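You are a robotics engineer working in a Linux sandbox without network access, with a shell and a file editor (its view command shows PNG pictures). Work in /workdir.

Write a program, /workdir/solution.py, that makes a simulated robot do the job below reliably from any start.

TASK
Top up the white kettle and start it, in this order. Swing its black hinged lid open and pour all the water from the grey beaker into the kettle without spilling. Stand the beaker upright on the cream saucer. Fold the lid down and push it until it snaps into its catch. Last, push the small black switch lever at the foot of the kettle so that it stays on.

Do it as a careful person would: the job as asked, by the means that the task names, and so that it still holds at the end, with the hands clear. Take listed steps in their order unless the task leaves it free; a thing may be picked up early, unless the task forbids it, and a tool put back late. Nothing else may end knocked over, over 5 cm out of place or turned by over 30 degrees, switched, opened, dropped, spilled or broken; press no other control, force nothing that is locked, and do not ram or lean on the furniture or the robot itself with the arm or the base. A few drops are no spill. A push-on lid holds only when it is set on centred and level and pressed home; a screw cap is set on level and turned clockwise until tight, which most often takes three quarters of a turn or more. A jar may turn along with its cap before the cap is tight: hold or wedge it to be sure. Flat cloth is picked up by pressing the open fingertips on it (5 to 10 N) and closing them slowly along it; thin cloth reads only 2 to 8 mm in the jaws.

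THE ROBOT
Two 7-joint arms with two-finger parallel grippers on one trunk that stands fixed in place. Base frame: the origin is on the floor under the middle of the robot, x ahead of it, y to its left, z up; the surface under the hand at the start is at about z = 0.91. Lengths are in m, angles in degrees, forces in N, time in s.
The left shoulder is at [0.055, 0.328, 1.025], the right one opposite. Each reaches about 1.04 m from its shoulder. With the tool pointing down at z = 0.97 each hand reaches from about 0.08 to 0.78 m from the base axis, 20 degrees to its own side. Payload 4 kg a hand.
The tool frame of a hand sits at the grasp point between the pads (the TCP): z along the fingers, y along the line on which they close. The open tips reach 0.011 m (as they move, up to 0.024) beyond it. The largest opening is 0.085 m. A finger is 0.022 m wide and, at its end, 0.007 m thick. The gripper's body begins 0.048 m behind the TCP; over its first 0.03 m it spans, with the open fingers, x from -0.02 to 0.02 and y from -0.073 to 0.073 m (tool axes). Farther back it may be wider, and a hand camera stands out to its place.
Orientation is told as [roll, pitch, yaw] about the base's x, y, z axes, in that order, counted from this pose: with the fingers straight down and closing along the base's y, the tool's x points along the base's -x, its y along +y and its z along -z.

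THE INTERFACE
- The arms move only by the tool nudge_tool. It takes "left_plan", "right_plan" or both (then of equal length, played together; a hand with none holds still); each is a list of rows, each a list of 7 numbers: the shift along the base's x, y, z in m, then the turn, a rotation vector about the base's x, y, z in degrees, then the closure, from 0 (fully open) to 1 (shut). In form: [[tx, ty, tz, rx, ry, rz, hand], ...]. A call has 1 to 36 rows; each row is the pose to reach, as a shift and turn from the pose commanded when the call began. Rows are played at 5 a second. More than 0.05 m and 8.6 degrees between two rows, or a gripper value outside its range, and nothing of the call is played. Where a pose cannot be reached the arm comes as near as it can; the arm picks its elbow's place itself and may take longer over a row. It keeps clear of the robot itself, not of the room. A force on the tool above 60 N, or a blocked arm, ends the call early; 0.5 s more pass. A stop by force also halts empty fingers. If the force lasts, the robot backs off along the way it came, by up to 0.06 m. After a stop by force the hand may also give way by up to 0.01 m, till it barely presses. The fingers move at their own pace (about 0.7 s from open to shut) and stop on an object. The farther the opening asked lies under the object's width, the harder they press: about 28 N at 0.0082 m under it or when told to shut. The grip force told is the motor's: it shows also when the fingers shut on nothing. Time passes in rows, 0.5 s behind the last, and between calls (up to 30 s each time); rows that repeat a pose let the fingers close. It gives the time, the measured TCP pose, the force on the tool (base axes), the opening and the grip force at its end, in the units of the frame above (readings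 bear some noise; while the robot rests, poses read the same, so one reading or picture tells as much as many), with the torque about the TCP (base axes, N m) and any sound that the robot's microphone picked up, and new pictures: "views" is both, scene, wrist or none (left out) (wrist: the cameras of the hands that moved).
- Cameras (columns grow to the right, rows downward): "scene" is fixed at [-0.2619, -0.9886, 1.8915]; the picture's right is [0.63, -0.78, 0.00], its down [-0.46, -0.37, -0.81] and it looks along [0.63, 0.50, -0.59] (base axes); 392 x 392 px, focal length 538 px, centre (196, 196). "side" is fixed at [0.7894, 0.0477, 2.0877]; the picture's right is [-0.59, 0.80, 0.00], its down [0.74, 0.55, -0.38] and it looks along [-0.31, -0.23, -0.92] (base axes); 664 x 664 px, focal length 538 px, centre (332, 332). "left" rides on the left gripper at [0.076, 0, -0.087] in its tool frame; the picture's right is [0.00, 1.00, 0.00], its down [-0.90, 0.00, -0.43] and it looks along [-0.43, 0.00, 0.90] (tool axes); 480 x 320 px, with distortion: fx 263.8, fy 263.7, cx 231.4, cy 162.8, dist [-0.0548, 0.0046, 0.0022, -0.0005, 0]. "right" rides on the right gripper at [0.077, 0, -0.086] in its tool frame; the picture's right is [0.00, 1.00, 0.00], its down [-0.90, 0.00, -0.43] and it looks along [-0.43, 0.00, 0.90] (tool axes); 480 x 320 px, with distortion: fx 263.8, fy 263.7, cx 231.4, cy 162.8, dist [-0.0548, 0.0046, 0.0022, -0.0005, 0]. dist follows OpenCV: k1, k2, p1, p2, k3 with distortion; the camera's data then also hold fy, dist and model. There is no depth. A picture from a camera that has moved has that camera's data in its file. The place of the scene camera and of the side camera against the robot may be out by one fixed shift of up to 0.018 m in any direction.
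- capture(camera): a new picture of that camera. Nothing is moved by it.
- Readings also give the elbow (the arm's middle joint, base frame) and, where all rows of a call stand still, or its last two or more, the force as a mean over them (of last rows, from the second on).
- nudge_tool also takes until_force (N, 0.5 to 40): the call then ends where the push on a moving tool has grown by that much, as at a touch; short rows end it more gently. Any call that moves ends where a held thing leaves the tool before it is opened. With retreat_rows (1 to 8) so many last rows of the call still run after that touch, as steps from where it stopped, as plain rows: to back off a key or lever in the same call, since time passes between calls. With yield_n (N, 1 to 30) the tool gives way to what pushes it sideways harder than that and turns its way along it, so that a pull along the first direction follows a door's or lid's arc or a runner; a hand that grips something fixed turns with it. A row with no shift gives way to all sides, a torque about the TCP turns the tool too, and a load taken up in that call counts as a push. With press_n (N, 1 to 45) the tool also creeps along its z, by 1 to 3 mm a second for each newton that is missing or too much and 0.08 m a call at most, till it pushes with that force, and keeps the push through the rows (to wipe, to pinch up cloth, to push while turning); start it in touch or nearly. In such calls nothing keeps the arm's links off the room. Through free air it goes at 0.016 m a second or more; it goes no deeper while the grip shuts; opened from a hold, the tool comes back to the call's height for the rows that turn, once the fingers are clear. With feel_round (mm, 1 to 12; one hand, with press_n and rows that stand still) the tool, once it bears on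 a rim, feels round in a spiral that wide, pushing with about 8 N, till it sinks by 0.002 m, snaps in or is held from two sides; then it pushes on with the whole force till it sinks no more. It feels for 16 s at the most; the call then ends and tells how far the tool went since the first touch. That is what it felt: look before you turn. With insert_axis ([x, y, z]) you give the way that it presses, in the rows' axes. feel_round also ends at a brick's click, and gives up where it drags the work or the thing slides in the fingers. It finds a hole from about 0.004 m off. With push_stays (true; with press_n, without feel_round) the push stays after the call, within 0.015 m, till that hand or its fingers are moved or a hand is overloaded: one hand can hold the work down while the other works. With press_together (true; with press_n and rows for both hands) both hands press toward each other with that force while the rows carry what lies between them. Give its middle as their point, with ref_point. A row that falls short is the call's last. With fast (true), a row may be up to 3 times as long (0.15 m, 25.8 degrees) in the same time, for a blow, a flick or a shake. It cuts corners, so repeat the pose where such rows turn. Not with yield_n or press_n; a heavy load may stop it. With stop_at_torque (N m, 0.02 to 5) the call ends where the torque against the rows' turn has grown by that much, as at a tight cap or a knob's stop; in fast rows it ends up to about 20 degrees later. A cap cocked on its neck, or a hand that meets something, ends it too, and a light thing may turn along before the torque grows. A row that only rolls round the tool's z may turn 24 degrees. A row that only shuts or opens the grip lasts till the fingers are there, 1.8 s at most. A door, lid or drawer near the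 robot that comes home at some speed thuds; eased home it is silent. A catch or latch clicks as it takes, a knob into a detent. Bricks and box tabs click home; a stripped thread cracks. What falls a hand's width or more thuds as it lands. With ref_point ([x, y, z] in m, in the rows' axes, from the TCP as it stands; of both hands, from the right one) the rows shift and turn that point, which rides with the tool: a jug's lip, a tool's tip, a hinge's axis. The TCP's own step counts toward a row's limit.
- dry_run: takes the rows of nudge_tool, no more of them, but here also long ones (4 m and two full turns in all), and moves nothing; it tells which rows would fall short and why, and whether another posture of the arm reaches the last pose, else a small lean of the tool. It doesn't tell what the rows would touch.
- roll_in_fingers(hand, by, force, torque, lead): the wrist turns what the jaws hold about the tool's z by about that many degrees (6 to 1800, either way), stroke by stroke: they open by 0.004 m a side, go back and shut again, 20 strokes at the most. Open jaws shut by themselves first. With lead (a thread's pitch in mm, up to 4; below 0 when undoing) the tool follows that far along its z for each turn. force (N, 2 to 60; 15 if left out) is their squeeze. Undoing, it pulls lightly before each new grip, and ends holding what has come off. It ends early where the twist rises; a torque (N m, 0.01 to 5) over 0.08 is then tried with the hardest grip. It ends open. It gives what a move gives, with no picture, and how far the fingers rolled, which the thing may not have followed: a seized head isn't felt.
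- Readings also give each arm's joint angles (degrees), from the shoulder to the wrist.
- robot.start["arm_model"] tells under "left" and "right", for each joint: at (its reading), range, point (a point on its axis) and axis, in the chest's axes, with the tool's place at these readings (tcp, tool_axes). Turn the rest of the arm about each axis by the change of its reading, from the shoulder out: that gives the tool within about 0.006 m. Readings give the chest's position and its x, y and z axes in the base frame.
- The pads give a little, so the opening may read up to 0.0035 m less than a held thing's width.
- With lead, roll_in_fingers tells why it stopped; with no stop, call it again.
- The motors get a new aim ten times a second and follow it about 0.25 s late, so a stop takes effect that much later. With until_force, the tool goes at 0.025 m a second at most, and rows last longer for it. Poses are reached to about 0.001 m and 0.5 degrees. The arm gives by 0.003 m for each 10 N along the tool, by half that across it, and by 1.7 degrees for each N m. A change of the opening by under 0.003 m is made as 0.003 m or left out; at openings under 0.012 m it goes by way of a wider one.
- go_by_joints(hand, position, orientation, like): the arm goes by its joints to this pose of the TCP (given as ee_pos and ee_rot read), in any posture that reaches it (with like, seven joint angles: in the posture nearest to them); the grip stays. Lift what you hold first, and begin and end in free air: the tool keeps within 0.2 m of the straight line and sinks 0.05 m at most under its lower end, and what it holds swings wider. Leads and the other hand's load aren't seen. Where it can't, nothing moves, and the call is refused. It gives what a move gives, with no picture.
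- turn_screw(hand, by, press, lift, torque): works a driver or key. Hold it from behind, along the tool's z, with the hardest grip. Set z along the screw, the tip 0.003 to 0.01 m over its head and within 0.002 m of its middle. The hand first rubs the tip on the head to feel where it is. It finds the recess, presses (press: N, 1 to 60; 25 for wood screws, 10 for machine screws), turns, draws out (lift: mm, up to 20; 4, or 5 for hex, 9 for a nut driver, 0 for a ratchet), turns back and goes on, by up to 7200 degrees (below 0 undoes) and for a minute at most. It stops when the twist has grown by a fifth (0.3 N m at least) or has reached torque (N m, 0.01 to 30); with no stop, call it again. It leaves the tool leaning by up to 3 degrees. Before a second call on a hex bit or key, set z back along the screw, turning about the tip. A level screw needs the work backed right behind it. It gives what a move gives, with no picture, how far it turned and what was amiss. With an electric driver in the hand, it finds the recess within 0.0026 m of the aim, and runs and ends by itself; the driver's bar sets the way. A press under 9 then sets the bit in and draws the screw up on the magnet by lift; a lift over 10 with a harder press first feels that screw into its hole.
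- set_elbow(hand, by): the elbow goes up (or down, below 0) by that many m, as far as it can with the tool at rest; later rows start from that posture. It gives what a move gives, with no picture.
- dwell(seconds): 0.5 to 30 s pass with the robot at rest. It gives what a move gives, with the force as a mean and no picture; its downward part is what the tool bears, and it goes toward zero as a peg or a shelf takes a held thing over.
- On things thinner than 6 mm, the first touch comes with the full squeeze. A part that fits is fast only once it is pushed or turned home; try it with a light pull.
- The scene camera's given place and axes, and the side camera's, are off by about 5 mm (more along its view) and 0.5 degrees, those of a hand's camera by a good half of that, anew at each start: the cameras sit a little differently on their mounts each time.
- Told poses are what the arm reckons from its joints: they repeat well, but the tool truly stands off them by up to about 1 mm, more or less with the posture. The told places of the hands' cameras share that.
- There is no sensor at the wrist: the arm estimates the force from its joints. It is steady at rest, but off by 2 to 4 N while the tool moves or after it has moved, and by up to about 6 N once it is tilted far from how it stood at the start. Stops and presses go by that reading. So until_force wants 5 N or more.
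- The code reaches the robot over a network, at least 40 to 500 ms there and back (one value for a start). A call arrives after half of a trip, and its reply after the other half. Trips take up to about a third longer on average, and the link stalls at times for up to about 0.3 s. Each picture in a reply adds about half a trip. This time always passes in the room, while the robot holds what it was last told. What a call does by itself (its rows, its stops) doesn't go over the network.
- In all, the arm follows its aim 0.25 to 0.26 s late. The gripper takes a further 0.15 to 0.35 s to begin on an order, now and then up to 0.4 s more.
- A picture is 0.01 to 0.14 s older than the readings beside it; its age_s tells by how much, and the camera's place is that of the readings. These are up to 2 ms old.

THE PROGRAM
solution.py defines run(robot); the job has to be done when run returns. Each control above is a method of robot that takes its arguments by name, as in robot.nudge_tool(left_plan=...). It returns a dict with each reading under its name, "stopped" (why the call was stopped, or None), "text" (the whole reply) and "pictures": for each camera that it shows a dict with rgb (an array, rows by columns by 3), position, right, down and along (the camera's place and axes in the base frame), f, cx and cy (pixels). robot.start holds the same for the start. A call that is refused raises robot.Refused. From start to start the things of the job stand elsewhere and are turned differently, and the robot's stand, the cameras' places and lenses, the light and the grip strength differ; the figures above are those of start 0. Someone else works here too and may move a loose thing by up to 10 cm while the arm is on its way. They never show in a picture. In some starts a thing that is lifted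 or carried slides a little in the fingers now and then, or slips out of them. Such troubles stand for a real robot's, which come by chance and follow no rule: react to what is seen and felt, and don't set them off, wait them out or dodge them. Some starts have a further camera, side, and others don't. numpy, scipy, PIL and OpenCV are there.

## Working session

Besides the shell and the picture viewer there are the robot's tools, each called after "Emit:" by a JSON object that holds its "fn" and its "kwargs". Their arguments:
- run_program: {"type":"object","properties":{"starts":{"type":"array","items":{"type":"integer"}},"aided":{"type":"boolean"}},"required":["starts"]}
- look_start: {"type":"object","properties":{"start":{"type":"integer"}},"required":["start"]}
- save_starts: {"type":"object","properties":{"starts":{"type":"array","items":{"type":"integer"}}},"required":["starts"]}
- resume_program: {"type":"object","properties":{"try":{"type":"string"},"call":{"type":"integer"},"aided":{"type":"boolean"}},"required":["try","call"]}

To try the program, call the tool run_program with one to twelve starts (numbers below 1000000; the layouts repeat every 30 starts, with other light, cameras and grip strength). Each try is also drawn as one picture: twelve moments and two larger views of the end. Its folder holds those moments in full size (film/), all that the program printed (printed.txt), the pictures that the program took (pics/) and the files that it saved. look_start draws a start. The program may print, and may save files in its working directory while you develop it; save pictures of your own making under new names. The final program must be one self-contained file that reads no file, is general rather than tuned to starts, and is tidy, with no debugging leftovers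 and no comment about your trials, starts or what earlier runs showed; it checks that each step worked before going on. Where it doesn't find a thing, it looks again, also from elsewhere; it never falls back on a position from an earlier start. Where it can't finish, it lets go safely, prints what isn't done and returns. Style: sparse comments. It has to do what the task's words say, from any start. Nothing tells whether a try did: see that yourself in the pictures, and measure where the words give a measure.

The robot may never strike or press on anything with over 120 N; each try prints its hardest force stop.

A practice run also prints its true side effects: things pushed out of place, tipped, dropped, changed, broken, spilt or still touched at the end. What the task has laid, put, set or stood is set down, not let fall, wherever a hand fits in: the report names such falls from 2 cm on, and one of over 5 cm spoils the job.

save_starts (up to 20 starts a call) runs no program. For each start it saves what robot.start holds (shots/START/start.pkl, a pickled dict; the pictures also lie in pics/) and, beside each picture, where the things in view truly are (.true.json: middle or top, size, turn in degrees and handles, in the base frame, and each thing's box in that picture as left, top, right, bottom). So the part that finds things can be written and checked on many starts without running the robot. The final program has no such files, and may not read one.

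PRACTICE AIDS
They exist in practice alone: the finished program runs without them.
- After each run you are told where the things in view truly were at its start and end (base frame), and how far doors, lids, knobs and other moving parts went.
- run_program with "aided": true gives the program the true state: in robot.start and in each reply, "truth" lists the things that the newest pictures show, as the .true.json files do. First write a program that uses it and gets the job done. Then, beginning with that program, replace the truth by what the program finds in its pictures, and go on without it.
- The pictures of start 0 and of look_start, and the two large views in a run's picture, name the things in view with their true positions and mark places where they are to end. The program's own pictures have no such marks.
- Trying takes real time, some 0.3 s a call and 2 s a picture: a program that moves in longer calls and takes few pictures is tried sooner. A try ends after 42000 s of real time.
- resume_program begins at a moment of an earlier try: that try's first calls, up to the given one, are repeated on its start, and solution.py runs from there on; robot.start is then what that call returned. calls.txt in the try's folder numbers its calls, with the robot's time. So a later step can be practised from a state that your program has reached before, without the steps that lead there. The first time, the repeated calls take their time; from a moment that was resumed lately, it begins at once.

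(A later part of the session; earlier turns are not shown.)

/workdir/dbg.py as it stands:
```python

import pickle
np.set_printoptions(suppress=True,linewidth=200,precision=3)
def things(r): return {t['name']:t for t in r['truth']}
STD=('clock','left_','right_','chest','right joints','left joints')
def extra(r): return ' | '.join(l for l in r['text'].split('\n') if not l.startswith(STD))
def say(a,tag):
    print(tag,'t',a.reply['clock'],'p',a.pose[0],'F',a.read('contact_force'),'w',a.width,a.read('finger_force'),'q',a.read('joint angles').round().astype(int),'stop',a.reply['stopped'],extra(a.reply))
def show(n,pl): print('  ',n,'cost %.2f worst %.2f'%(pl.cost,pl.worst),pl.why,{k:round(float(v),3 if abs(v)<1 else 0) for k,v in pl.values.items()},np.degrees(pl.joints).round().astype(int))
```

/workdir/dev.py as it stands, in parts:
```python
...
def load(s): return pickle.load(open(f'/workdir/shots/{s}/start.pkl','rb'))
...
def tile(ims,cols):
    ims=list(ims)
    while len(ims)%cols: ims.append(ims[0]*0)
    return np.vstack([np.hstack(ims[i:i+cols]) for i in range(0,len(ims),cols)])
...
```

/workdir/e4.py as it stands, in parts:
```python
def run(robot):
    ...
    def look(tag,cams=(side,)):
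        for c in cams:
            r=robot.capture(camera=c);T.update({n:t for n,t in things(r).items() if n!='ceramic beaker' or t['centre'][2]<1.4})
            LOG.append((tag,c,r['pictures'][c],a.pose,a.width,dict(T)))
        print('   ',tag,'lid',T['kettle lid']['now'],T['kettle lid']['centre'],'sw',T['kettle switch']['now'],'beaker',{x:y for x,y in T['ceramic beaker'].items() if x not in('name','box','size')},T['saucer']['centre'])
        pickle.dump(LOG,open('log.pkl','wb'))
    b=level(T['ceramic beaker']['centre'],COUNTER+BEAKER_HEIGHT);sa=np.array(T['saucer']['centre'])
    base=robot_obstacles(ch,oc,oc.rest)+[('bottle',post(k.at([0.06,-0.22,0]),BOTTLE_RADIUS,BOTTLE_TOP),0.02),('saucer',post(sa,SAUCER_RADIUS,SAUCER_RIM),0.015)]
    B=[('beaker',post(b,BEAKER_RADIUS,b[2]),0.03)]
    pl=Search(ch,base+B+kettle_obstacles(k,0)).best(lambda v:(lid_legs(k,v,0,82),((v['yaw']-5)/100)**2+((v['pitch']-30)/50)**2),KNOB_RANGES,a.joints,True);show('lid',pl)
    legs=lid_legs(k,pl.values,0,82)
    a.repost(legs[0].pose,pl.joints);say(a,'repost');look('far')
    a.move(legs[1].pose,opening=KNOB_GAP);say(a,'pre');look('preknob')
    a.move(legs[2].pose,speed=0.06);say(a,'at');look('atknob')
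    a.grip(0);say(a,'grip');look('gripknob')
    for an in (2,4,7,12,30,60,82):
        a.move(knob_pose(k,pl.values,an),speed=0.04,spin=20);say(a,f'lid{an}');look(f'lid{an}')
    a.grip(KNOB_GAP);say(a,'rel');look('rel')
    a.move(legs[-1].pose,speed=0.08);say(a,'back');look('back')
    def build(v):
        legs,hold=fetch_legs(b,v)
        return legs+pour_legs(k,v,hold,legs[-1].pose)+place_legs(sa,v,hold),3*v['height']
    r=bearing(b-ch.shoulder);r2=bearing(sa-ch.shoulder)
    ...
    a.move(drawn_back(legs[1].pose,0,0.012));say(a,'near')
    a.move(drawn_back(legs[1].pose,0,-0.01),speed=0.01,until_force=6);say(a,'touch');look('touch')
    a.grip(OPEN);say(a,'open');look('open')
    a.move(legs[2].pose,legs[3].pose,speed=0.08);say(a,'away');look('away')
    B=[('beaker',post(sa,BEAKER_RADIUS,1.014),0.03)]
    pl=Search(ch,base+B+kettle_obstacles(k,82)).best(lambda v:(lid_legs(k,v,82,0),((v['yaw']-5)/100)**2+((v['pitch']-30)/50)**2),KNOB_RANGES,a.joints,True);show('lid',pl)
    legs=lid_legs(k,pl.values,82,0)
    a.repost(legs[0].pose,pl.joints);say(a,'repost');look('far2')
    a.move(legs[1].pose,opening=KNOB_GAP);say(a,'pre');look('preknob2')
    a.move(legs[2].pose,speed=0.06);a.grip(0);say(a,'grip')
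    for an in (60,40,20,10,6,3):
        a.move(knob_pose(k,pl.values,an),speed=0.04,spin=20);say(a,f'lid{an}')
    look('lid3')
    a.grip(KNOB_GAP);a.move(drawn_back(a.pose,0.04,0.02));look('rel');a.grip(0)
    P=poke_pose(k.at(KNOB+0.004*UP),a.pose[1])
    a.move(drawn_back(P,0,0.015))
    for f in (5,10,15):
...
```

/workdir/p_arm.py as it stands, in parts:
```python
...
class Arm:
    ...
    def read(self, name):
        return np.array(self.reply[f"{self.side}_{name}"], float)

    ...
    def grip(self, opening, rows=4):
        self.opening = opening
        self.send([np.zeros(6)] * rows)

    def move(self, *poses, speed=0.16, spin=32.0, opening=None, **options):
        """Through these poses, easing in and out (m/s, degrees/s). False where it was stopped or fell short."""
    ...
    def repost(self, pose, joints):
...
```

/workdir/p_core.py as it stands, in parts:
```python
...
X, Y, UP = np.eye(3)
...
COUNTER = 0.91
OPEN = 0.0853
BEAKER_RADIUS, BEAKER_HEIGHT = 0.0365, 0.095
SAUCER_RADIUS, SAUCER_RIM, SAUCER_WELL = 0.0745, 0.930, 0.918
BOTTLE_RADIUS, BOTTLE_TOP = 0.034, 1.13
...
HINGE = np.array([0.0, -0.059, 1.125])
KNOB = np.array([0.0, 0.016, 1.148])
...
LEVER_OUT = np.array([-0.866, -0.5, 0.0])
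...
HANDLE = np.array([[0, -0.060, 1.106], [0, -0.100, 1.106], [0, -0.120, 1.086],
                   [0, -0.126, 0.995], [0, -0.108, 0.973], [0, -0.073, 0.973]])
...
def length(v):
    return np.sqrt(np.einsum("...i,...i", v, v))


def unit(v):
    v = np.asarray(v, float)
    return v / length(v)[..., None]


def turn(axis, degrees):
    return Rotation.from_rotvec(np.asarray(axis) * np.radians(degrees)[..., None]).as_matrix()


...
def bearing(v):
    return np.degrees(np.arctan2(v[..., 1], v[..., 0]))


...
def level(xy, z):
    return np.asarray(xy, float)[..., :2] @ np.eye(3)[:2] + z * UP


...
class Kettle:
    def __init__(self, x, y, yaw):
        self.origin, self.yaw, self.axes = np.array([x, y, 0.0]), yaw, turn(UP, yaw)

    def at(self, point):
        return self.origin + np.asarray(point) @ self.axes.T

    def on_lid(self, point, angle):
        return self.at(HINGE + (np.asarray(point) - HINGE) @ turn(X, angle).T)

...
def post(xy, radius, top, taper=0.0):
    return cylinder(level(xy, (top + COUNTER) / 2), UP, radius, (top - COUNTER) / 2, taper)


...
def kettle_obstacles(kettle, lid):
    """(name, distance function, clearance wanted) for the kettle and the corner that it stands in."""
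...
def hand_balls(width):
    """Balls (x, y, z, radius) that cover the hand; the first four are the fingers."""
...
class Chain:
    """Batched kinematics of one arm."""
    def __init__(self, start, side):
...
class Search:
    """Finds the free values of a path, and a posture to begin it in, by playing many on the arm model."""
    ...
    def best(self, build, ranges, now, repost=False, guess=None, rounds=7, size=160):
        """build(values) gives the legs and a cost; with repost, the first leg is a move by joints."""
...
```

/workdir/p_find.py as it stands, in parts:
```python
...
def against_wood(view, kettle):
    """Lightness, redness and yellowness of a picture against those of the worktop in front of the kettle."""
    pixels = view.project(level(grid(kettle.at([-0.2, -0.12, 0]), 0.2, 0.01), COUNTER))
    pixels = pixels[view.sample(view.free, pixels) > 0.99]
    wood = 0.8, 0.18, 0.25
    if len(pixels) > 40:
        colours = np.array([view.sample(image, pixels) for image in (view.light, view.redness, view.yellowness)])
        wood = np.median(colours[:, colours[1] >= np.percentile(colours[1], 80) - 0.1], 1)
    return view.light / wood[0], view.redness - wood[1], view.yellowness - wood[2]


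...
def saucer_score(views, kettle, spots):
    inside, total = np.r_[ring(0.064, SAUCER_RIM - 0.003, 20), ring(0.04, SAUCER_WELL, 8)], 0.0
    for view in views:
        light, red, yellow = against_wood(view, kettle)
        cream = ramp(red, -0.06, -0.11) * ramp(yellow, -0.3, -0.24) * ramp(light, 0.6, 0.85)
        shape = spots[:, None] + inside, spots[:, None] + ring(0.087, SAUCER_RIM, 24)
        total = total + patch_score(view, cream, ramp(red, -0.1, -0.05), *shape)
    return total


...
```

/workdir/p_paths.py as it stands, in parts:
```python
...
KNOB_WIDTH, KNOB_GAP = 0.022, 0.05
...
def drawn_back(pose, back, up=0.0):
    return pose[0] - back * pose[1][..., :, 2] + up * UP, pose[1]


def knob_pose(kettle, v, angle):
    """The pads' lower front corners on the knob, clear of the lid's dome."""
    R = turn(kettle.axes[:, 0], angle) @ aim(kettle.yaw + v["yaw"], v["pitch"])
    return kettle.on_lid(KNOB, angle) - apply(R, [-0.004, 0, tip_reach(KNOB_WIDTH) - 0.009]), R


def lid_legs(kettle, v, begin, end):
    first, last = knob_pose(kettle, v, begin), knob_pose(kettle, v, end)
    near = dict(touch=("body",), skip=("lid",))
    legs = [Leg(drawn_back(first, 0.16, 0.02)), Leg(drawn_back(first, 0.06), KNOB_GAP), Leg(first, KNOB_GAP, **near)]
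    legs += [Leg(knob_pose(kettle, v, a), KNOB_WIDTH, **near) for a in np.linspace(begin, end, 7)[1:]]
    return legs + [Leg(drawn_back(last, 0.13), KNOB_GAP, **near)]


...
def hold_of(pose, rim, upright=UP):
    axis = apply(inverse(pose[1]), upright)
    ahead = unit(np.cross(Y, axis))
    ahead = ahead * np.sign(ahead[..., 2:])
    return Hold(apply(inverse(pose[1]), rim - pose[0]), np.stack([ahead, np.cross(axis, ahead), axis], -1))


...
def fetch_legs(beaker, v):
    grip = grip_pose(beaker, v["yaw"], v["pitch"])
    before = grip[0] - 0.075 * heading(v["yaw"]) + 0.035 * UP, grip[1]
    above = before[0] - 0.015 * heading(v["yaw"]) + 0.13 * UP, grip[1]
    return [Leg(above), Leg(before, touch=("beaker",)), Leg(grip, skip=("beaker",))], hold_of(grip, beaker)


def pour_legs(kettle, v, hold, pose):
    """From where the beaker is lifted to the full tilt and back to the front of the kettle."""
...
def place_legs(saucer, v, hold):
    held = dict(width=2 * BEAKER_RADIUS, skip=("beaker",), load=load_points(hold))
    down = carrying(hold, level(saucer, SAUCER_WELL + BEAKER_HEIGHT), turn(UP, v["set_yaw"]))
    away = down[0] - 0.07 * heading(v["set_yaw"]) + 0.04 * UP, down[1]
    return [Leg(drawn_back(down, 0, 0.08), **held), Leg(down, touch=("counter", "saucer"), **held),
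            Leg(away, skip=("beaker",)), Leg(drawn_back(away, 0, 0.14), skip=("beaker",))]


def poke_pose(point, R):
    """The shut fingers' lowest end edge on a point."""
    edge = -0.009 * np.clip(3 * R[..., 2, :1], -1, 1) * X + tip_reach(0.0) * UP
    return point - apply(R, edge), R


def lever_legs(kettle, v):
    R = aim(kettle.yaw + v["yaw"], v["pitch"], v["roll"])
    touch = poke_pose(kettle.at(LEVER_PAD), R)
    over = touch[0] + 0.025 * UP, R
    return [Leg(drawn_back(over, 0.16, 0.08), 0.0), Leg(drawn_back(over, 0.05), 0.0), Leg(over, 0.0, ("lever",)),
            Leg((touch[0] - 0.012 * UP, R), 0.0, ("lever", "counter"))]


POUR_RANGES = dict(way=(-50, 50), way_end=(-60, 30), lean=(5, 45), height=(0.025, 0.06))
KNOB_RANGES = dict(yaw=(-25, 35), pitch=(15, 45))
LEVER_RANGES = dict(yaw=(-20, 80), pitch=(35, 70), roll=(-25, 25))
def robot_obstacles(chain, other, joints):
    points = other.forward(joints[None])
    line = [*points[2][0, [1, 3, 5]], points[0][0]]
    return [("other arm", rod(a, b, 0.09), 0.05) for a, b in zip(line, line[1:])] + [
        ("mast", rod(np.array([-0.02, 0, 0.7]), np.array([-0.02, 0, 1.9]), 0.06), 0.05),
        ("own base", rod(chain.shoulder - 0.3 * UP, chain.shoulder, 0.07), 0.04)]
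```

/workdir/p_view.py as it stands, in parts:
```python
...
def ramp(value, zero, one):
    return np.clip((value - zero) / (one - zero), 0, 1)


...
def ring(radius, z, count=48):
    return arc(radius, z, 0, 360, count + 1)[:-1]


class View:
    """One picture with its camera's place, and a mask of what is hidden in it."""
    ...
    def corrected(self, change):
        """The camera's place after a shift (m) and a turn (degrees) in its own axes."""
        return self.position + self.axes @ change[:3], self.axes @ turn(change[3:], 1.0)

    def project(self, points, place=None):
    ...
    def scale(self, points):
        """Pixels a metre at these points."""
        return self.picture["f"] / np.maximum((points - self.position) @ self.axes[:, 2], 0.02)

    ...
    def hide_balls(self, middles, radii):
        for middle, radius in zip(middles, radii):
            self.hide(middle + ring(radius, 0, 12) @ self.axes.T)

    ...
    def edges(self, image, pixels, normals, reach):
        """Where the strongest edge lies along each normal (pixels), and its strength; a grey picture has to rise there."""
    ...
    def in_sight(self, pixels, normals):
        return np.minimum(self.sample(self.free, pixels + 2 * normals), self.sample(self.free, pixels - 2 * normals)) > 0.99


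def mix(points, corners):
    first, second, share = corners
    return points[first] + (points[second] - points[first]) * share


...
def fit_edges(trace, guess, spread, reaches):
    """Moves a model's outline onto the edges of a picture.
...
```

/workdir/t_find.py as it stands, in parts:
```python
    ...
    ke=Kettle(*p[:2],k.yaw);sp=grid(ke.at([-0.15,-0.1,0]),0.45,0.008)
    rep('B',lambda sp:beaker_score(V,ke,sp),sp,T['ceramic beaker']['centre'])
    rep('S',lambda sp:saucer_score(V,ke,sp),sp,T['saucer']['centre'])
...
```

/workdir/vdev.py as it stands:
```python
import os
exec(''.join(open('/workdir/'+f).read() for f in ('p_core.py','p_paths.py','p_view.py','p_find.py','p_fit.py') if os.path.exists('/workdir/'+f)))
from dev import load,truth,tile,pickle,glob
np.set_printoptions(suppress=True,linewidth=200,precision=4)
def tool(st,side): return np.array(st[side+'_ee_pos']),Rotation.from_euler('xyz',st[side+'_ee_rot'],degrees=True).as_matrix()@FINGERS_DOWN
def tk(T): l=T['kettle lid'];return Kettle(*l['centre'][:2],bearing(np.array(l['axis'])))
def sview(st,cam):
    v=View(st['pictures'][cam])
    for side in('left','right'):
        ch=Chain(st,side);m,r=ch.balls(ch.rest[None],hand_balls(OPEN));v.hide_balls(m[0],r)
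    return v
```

View /workdir/v/a.png

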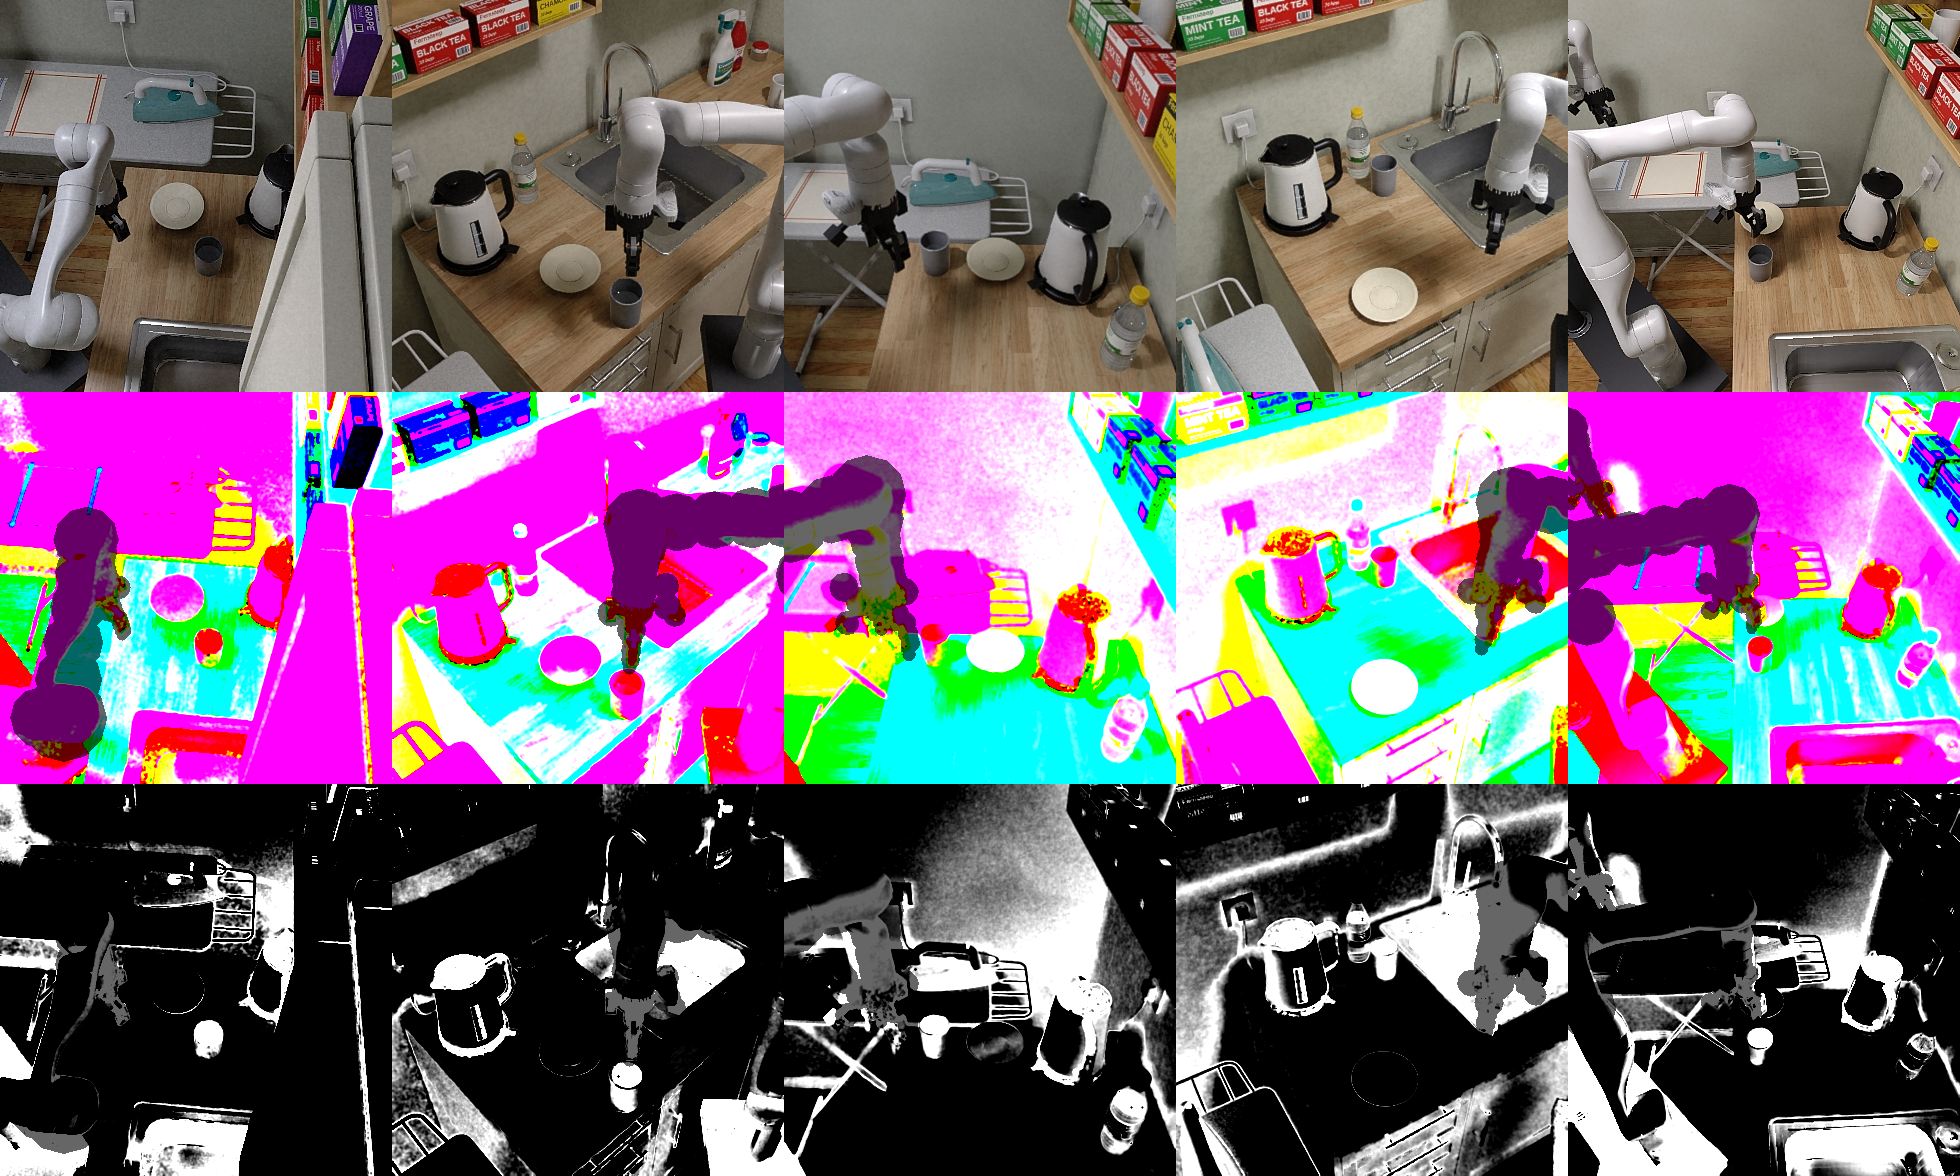

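```bash
cd /workdir && export OMP_NUM_THREADS=1 OPENBLAS_NUM_THREADS=1 && python - <<'EOF'
s=open('p_find.py').read()
s=s.replace("colours[1] >= np.percentile(colours[1], 80) - 0.1]","colours[1] >= np.percentile(colours[1], 20)]")
s=s.replace("ramp(yellow, -0.3, -0.24) * ramp(light, 0.6, 0.85)","ramp(yellow, -0.36, -0.27) * ramp(light, 0.6, 0.9)")
open('p_find.py','w').write(s)
s=open('p_core.py').read()
s=s.replace("""    def __init__(self, x, y, yaw):
        self.origin, self.yaw, self.axes = np.array([x, y, 0.0]), yaw, turn(UP, yaw)""","""    def __init__(self, x, y, yaw, z=0.0):
        self.origin, self.yaw, self.axes = np.array([x, y, z]), yaw, turn(UP, yaw)""")
open('p_core.py','w').write(s)
EOF
cat > p_fit.py <<'EOF'


# ---------------------------------------------------------------- measuring things by their outlines

# Straight pieces of an open finger's silhouette in the tool frame (mm), with the background to their left.
FINGER = np.array([[6.7, 42.3, 9.8, -4.6, 42.4, 10.0], [-9.3, 42.1, 3.0, -9.3, 42.1, -24.4],
                   [7.4, 55.7, -21.9, 7.3, 55.7, -10.8], [7.1, 56.0, -0.7, 7.2, 53.5, 4.7],
                   [13.2, 53.6, -31.2, 13.0, 51.2, -29.3], [13.0, 55.3, -35.1, 13.1, 54.3, -31.6],
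                   [8.0, 65.7, -34.1, 8.2, 60.4, -32.3], [13.3, 68.0, -35.7, 13.5, 63.8, -36.1],
                   [-10.5, 43.5, -26.4, -10.6, 46.2, -26.4], [10.8, 48.7, 8.1, 10.6, 43.2, 7.8]]).reshape(-1, 2, 3) / 1000


def fit_mount(view, pose):
    """How the hand's camera really sits, from where the open fingers show in its picture."""
    pieces = np.concatenate([FINGER, FINGER[:, ::-1] * [1, -1, 1]]) @ pose[1].T + pose[0]
    counts = np.maximum(length(np.diff(view.project(pieces), axis=1))[:, 0] / 2.5, 3).astype(int)
    points = np.concatenate([a + (b - a) * ((np.arange(n) + 0.5) / n)[:, None] for (a, b), n in zip(pieces, counts)])
    onward = points + 0.01 * np.repeat(pieces[:, 1] - pieces[:, 0], counts, 0)
    image = np.sqrt(view.light)

    def pixels(change, which=points):
        return view.project(which, view.corrected(change))

    def trace(change, reach):
        here = pixels(change)
        normals = unit(pixels(change, onward) - here)[:, ::-1] * [-1, 1]
        offsets, strength = view.edges(image, here, normals, reach)
        return pixels, normals, offsets, ramp(strength, 0.02, 0.08)

    spread = [0.0025, 0.0025, 0.004, 0.3, 0.3, 0.3]
    return max((fit_edges(trace, np.zeros(6), spread, (reach, 10, 5, 3, 2)) for reach in (30, 20, 12)), key=lambda f: f.share)


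KD = dict(lr=0.058, lz0=1.122, lz1=1.127, cut=0.044, dr=0.035, dz=1.134, br=0.089, bz0=0.912, bz1=0.928, fr=0.081,
          r0=0.078, r1=0.060, z0=0.938, z1=1.120, hr=0.011, l0=0.095, l1=0.128, lw=0.0115, lz=0.952, lb=0.945,
          **{f'h{i}{j}': HANDLE[i, j] for i in range(6) for j in (1, 2)})


def kettle_shapes(d=KD):
    lid = np.r_[ring(d['lr'], d['lz0']), ring(d['lr'], d['lz1']), ring(d['dr'], d['dz'], 24)]
    lid[:, 1] = np.minimum(lid[:, 1], d['cut'])
    knob = KNOB + np.r_[ring(0.011, -0.003, 16), ring(0.011, 0.003, 16)]
    ball = d['hr'] * np.r_[ring(1, 0, 12), ring(0.87, 0.5, 10), ring(0.87, -0.5, 10), ring(0.5, 0.87, 6), ring(0.5, -0.87, 6), [UP, -UP]]
    H = np.array([[0, d[f'h{i}1'], d[f'h{i}2']] for i in range(6)])
    handle = [np.r_[a + ball, b + ball] for a, b in zip(H, H[1:])]
    lever = np.array([out * LEVER_OUT + side * np.cross(UP, LEVER_OUT) + z * UP
                      for out in (d['l0'], d['l1']) for side in (-d['lw'], d['lw']) for z in (d['lb'], d['lz'])])
    base = np.r_[ring(d['br'], d['bz0']), ring(d['br'], d['bz1']), ring(d['fr'], d['z0'])]
    body = np.r_[ring(d['r0'], d['z0']), ring(d['r1'], d['z1'])]
    return [body, lid, knob, base, lever, *handle]


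def kettle_parts(kettle, lid, shapes=kettle_shapes()):
    """Convex parts: the white body, then the black ones."""
    return [kettle.on_lid(s, lid) if i in (1, 2) else kettle.at(s) for i, s in enumerate(shapes)]


def first_hit(view, parts, points):
    """Which part the ray through each point meets first, or -1."""
    rays, depths = points - view.position, []
    for part in parts:
        planes = ConvexHull(part).equations
        speed = rays @ planes[:, :3].T + 1e-12
        depth = -(planes[:, :3] @ view.position + planes[:, 3]) / speed
        enter, leave = np.where(speed < 0, depth, 0).max(1), np.where(speed > 0, depth, 9).min(1)
        depths.append(np.where(enter < leave, enter, np.inf))
    return np.where(np.isfinite(depths).any(0), np.argmin(depths, 0), -1)


def trace_kettle(view, build, values, reach):
    """The borders of the kettle's black parts against its body and the room."""
    parts = build(values)
    corners, normals = zip(*[view.outline(part) for part in parts])
    owner = np.concatenate([np.full(len(n), i) for i, n in enumerate(normals)])
    normals = np.concatenate(normals)

    def outline(values):
        return np.concatenate([mix(part, c) for part, c in zip(build(values), corners)])

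    points = outline(values)
    aside = (normals @ view.axes[:, :2].T) / view.scale(points)[:, None]
    inner, outer = first_hit(view, parts, points - aside), first_hit(view, parts, points + 2 * aside)
    here = view.project(points)
    keep = (inner == owner) & ((inner > 0) != (outer > 0)) & view.in_sight(here, normals)
    normals = (normals * np.where(inner > 0, 1, -1)[:, None])[keep]
    if not keep.any():
        return None, normals, np.zeros(0), np.zeros(0)
    offsets, strength = view.edges(np.sqrt(view.light), here[keep], normals, reach)
    return lambda values: view.project(outline(values)[keep]), normals, offsets, ramp(strength, 0.02, 0.08)
EOF
cat > t_shape.py <<'EOF'
from vdev import *
import sys
def wview(st,side,pic,pose,width,mount):
    v=View(pic);v.position,v.axes=v.corrected(mount)
    b=hand_balls(width);v.hide_balls(pose[0]+b[:,:3]@pose[1].T,b[:,3]);return v
def overlay(v,tr,z=2):
    px,n,off,w=tr
    im=cv2.resize((255*(v.picture['rgb'][:,:,::-1]/255.)**.6*(0.6+0.4*v.free[...,None])).astype(np.uint8),None,fx=z,fy=z,interpolation=cv2.INTER_CUBIC)
    for h,o,ww in zip(px,off,w):
        cv2.circle(im,tuple(((h+.5)*z*4).astype(int)),3,(0,0,255) if ww<.25 else (0,255,0) if abs(o)<1.2 else (0,200,255),-1,shift=2)
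    return im
if __name__=='__main__':
    st=load(0);L=pickle.load(open('runs/006_start0/log.pkl','rb'))
    f=fit_mount(View(st['pictures']['right']),tool(st,'right'));print(f)
    ims=[]
    for tag,cam,pic,pose,width,T in L:
        if cam=='right' and width>0.085: g=fit_mount(View(pic),pose);print(tag,g.values*([1000]*3+[1]*3),round(g.share,2))
        if tag in('far','preknob','back','away','far3','prelever') and cam=='right':
            v=wview(st,'right',pic,pose,width,f.values);k=tk(T);lid=T['kettle lid']['now']
            if lid>1: k.origin=k.origin+level(np.array(T['kettle lid']['pivot'])-k.at(HINGE),0)
            b=lambda c:kettle_parts(Kettle(*c),lid)
            c=np.r_[k.origin[:2],k.yaw,0]
            tr=trace_kettle(v,b,c,4)
            ims.append(overlay(v,(tr[0](c),*tr[1:])))
    cv2.imwrite('v/a.png',tile(ims,2))
EOF
python t_shape.py
```

```text
Fit(values=array([-0.0002,  0.0031, -0.0052, -0.0533,  0.0541, -0.0816]), share=0.9863013698630136, count=146)
far [-0.6856  3.9426 -5.2215 -0.0449 -0.017  -0.1602] 0.97
above [-0.2024  3.2936 -5.1155 -0.0261  0.0228 -0.1243] 0.74
before [-0.6554  3.7729 -4.9215  0.0265  0.0199 -0.0751] 0.81
at [-0.1607  2.983  -4.8027 -0.092   0.046  -0.0358] 0.53
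open [-0.1342  2.946  -5.4924 -0.1424 -0.0501 -0.1212] 0.75
away [-0.4549  3.1891 -6.0399 -0.0877  0.0575 -0.0817] 0.86
far2 [-0.3445  3.4139 -5.4109 -0.0495  0.0484 -0.0209] 0.99
```

View /workdir/v/a.png

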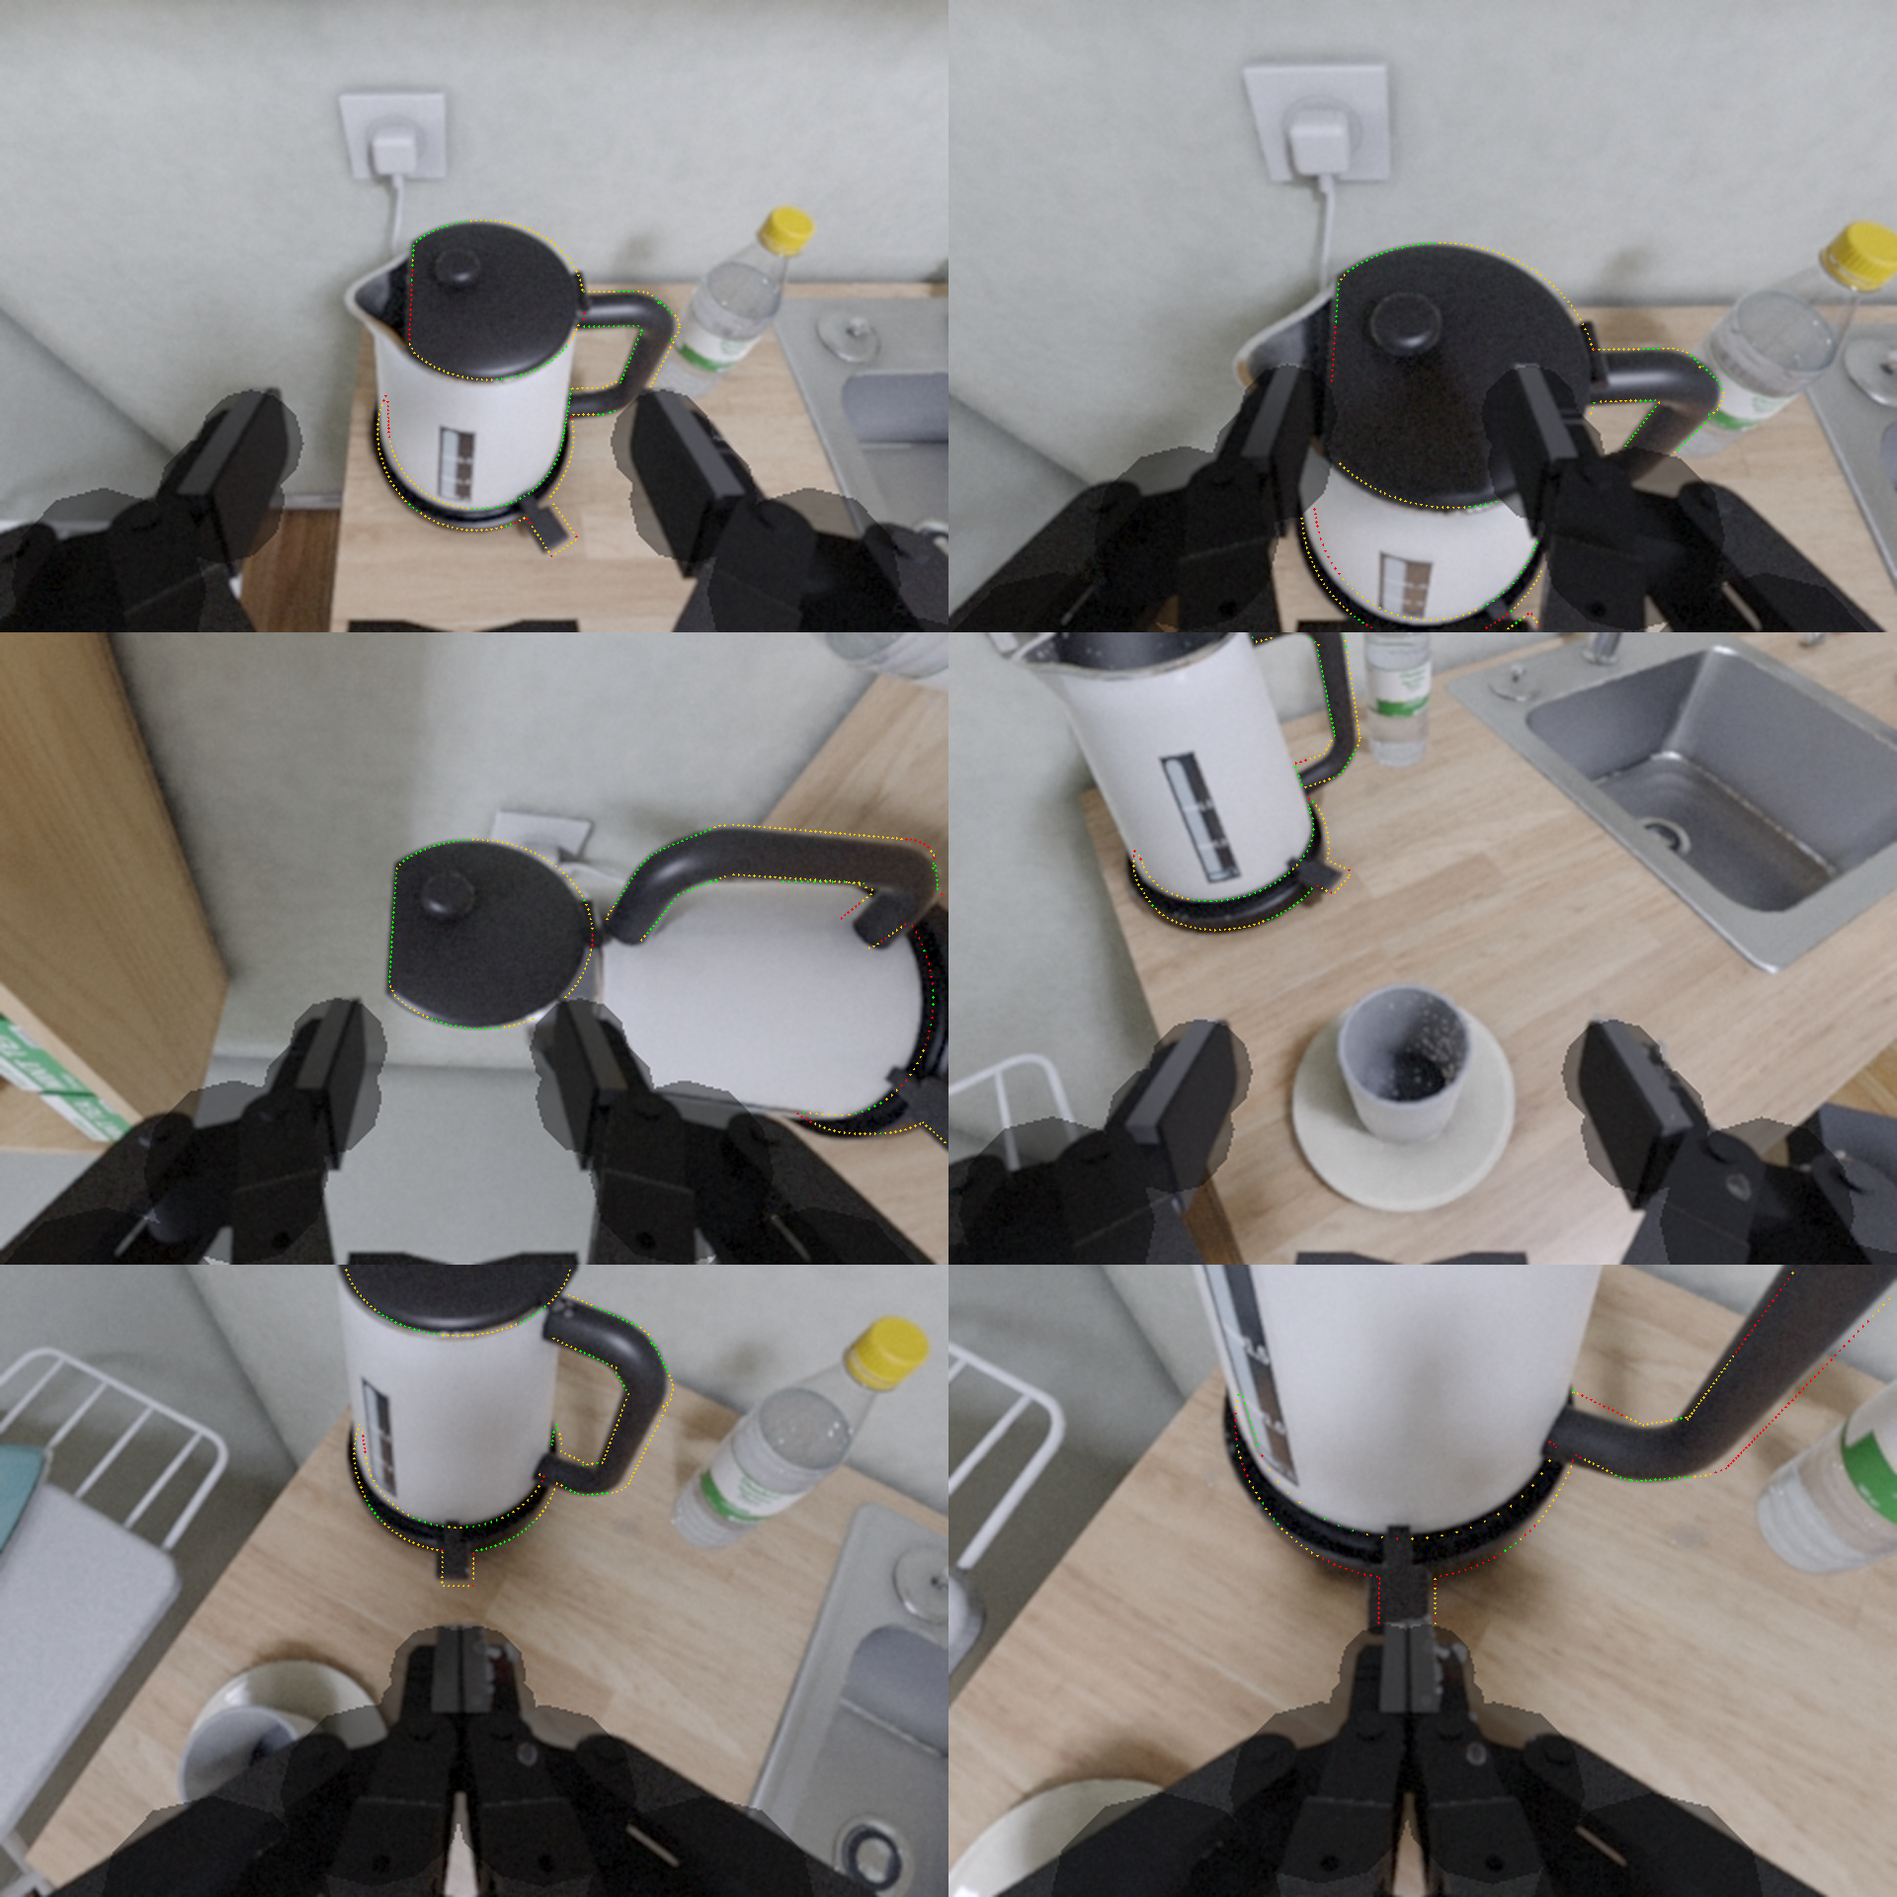

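```bash
cd /workdir && cat > e6.py <<'EOF'
def run(robot):
    T=things(robot.start);LOG=[]
    l=T['kettle lid'];k=Kettle(*l['centre'][:2],bearing(np.array(l['axis'])))
    side='left' if k.origin[1]>0 else 'right';o='left' if side=='right' else 'right'
    a=Arm(robot,side);ch=a.chain;oc=Chain(robot.start,o)
    last={}
    def look(tag,cams=(side,)):
        for c in cams:
            r=robot.capture(camera=c);T.update({n:t for n,t in things(r).items() if n!='ceramic beaker' or t['centre'][2]<1.4})
            LOG.append((tag,c,r['pictures'][c],a.pose,a.width,dict(T),a.joints))
        B=T['ceramic beaker'];s=''
        for n in ('kettle','saucer','ceramic beaker'):
            p=np.array(T[n]['centre'])
            if n in last and length(p-last[n])>0.0025: s+=f' {n} moved {(p-last[n])*1000}'
            last[n]=p
        print(tag,'t',a.reply['clock'],'lid',T['kettle lid']['now'],'kyaw',T['kettle']['yaw'],'sw',T['kettle switch']['now'],'w',a.width,'inhand',(np.array(B['centre'])-a.pose[0])@a.pose[1]*1000 if abs(a.width-.072)<.003 else '','tilt',B['tilt'],s,a.reply['stopped'] or '',extra(a.reply))
    def beaker(): return level(T['ceramic beaker']['centre'],COUNTER+BEAKER_HEIGHT)
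    def saucer(): return np.array(T['saucer']['centre'])
    def kettle(): 
        l=T['kettle lid'];q=Kettle(0,0,T['kettle']['yaw']+90);return Kettle(*(l['pivot']-q.at(HINGE))[:2],q.yaw)
    def obst(lid,b=None): return robot_obstacles(ch,oc,oc.rest)+[('bottle',post(k.at([0.06,-0.22,0]),BOTTLE_RADIUS,BOTTLE_TOP),0.02),('saucer',post(saucer(),SAUCER_RADIUS,SAUCER_RIM),0.015),('beaker',post(beaker(),BEAKER_RADIUS,1.014),0.03)]+kettle_obstacles(k,lid)
    def jump(pose,q):
        ok=a.repost(pose,q);d=np.degrees(np.abs(a.joints-q).max())
        if not ok or d>8: print('REPOST',ok,d,np.degrees(a.joints-q).round())
    try:
        LOG.append(('start',side,robot.start['pictures'][side],a.pose,a.width,dict(T),a.joints))
        last.update({n:np.array(T[n]['centre']) for n in ('kettle','saucer','ceramic beaker')})
        pl=Search(ch,obst(0)).best(lambda v:(lid_legs(k,v,0,82),((v['yaw']-5)/100)**2+((v['pitch']-30)/50)**2),KNOB_RANGES,a.joints,True);show('lid',pl)
        legs=lid_legs(k,pl.values,0,82)
        jump(legs[0].pose,pl.joints);look('far',(side,'scene'))
        k=kettle();legs=lid_legs(k,pl.values,0,82)
        a.move(legs[1].pose,opening=KNOB_GAP);look('preknob')
        k=kettle();legs=lid_legs(k,pl.values,0,82)
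        a.move(legs[2].pose,speed=0.06);a.grip(0);look('gripknob')
        a.move(*[knob_pose(k,pl.values,an) for an in (4,8)],speed=0.02,spin=10);look('lid8')
        a.move(*[knob_pose(k,pl.values,an) for an in np.linspace(8,82,9)[1:]],speed=0.05,spin=25);look('lid82')
        a.grip(KNOB_GAP)
        a.move(legs[-1].pose,speed=0.08);look('back',(side,'scene'))
        k=kettle()
        def build(v):
            legs,hold=fetch_legs(b,v)
            return legs+pour_legs(k,v,hold,legs[-1].pose)+place_legs(sa,v,hold),3*v['height']
        a.grip(OPEN)
        for attempt in range(3):
            b,sa=beaker(),saucer()
            r=bearing(b-ch.shoulder);r2=bearing(sa-ch.shoulder)
            p2=Search(ch,obst(82)).best(build,dict(yaw=(r-110,r+110),pitch=(12,35),set_yaw=(r2-90,r2+90),**POUR_RANGES),a.joints,True,rounds=10);show('pour',p2)
            v=p2.values;legs,hold=fetch_legs(b,v)
            jump(legs[0].pose,p2.joints);look('above')
            if length(b-beaker())>0.015: continue
            a.move(legs[1].pose);look('before')
            if length(b-beaker())>0.015: a.move(legs[0].pose);continue
            break
        b=beaker();legs,hold=fetch_legs(b,v)
        a.move(legs[2].pose,speed=0.05);look('at')
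        a.grip(0);look('grip')
        legs=pour_legs(k,v,hold,a.pose)
        a.move(drawn_back(a.pose,0,0.015),speed=0.05);look('raise')
        a.move(legs[0].pose,speed=0.08);look('lift')
        a.move(legs[1].pose,speed=0.1,spin=25);look('front')
        a.move(legs[2].pose,speed=0.1);look('ready')
        a.move(legs[1].pose,speed=0.1);look('untilt',(side,'scene'))
        hold=hold_of(a.pose,np.array(T['ceramic beaker']['centre'])+BEAKER_HEIGHT/2*UP)
        legs=place_legs(saucer(),v,hold)
        a.move(legs[0].pose,speed=0.1,spin=25);look('over')
        legs=place_legs(saucer(),v,hold)
        a.move(legs[0].pose,drawn_back(legs[1].pose,0,0.012),speed=0.08)
        a.move(drawn_back(legs[1].pose,0,-0.01),speed=0.01,until_force=6);look('touch')
        a.grip(OPEN)
        a.move(legs[2].pose,legs[3].pose,speed=0.08);look('away')
        k=kettle()
        pl=Search(ch,obst(82)).best(lambda v:(lid_legs(k,v,82,0),((v['yaw']-5)/100)**2+((v['pitch']-30)/50)**2),KNOB_RANGES,a.joints,True);show('lid',pl)
        legs=lid_legs(k,pl.values,82,0)
        jump(legs[0].pose,pl.joints);look('far2')
        a.move(legs[1].pose,opening=KNOB_GAP);look('preknob2')
        a.move(legs[2].pose,speed=0.06);a.grip(0)
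        a.move(*[knob_pose(k,pl.values,an) for an in np.linspace(82,3,9)[1:]],speed=0.05,spin=25);look('lid3')
        a.grip(KNOB_GAP);a.move(drawn_back(a.pose,0.06,0.01));look('rel');a.grip(0)
        k=kettle()
        P=poke_pose(k.at(KNOB+0.004*UP),a.pose[1])
        a.move(drawn_back(P,0,0.015))
        for f in (10,20):
            a.move(drawn_back(P,0,-0.015),speed=0.01,until_force=f);look('press')
            if T['kettle lid']['now']<1:break
        a.move(drawn_back(P,0,0.02),drawn_back(P,0.14,0.03));a.grip(OPEN);look('closed')
        k=kettle()
        p3=Search(ch,obst(0)).best(lambda v:(lever_legs(k,v),((v['pitch']-55)/50)**2+((v['yaw']-30)/100)**2+(v['roll']/50)**2),LEVER_RANGES,a.joints,True);show('lever',p3)
        legs=lever_legs(k,p3.values)
        jump(legs[0].pose,p3.joints);look('far3')
        a.move(legs[1].pose,opening=0);look('prelever');k=kettle();legs=lever_legs(k,p3.values);a.move(legs[2].pose)
        P=drawn_back(legs[2].pose,0,-0.025)
        a.move(drawn_back(P,0,-0.011),speed=0.01,until_force=15);look('lever')
        a.move(legs[2].pose,legs[1].pose);look('on');a.move(legs[0].pose);look('end')
    finally:
        pickle.dump(LOG,open('log.pkl','wb'))
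EOF
cat p_core.py p_paths.py p_arm.py dbg.py e6.py > solution.py
```

```text
(no output)
```

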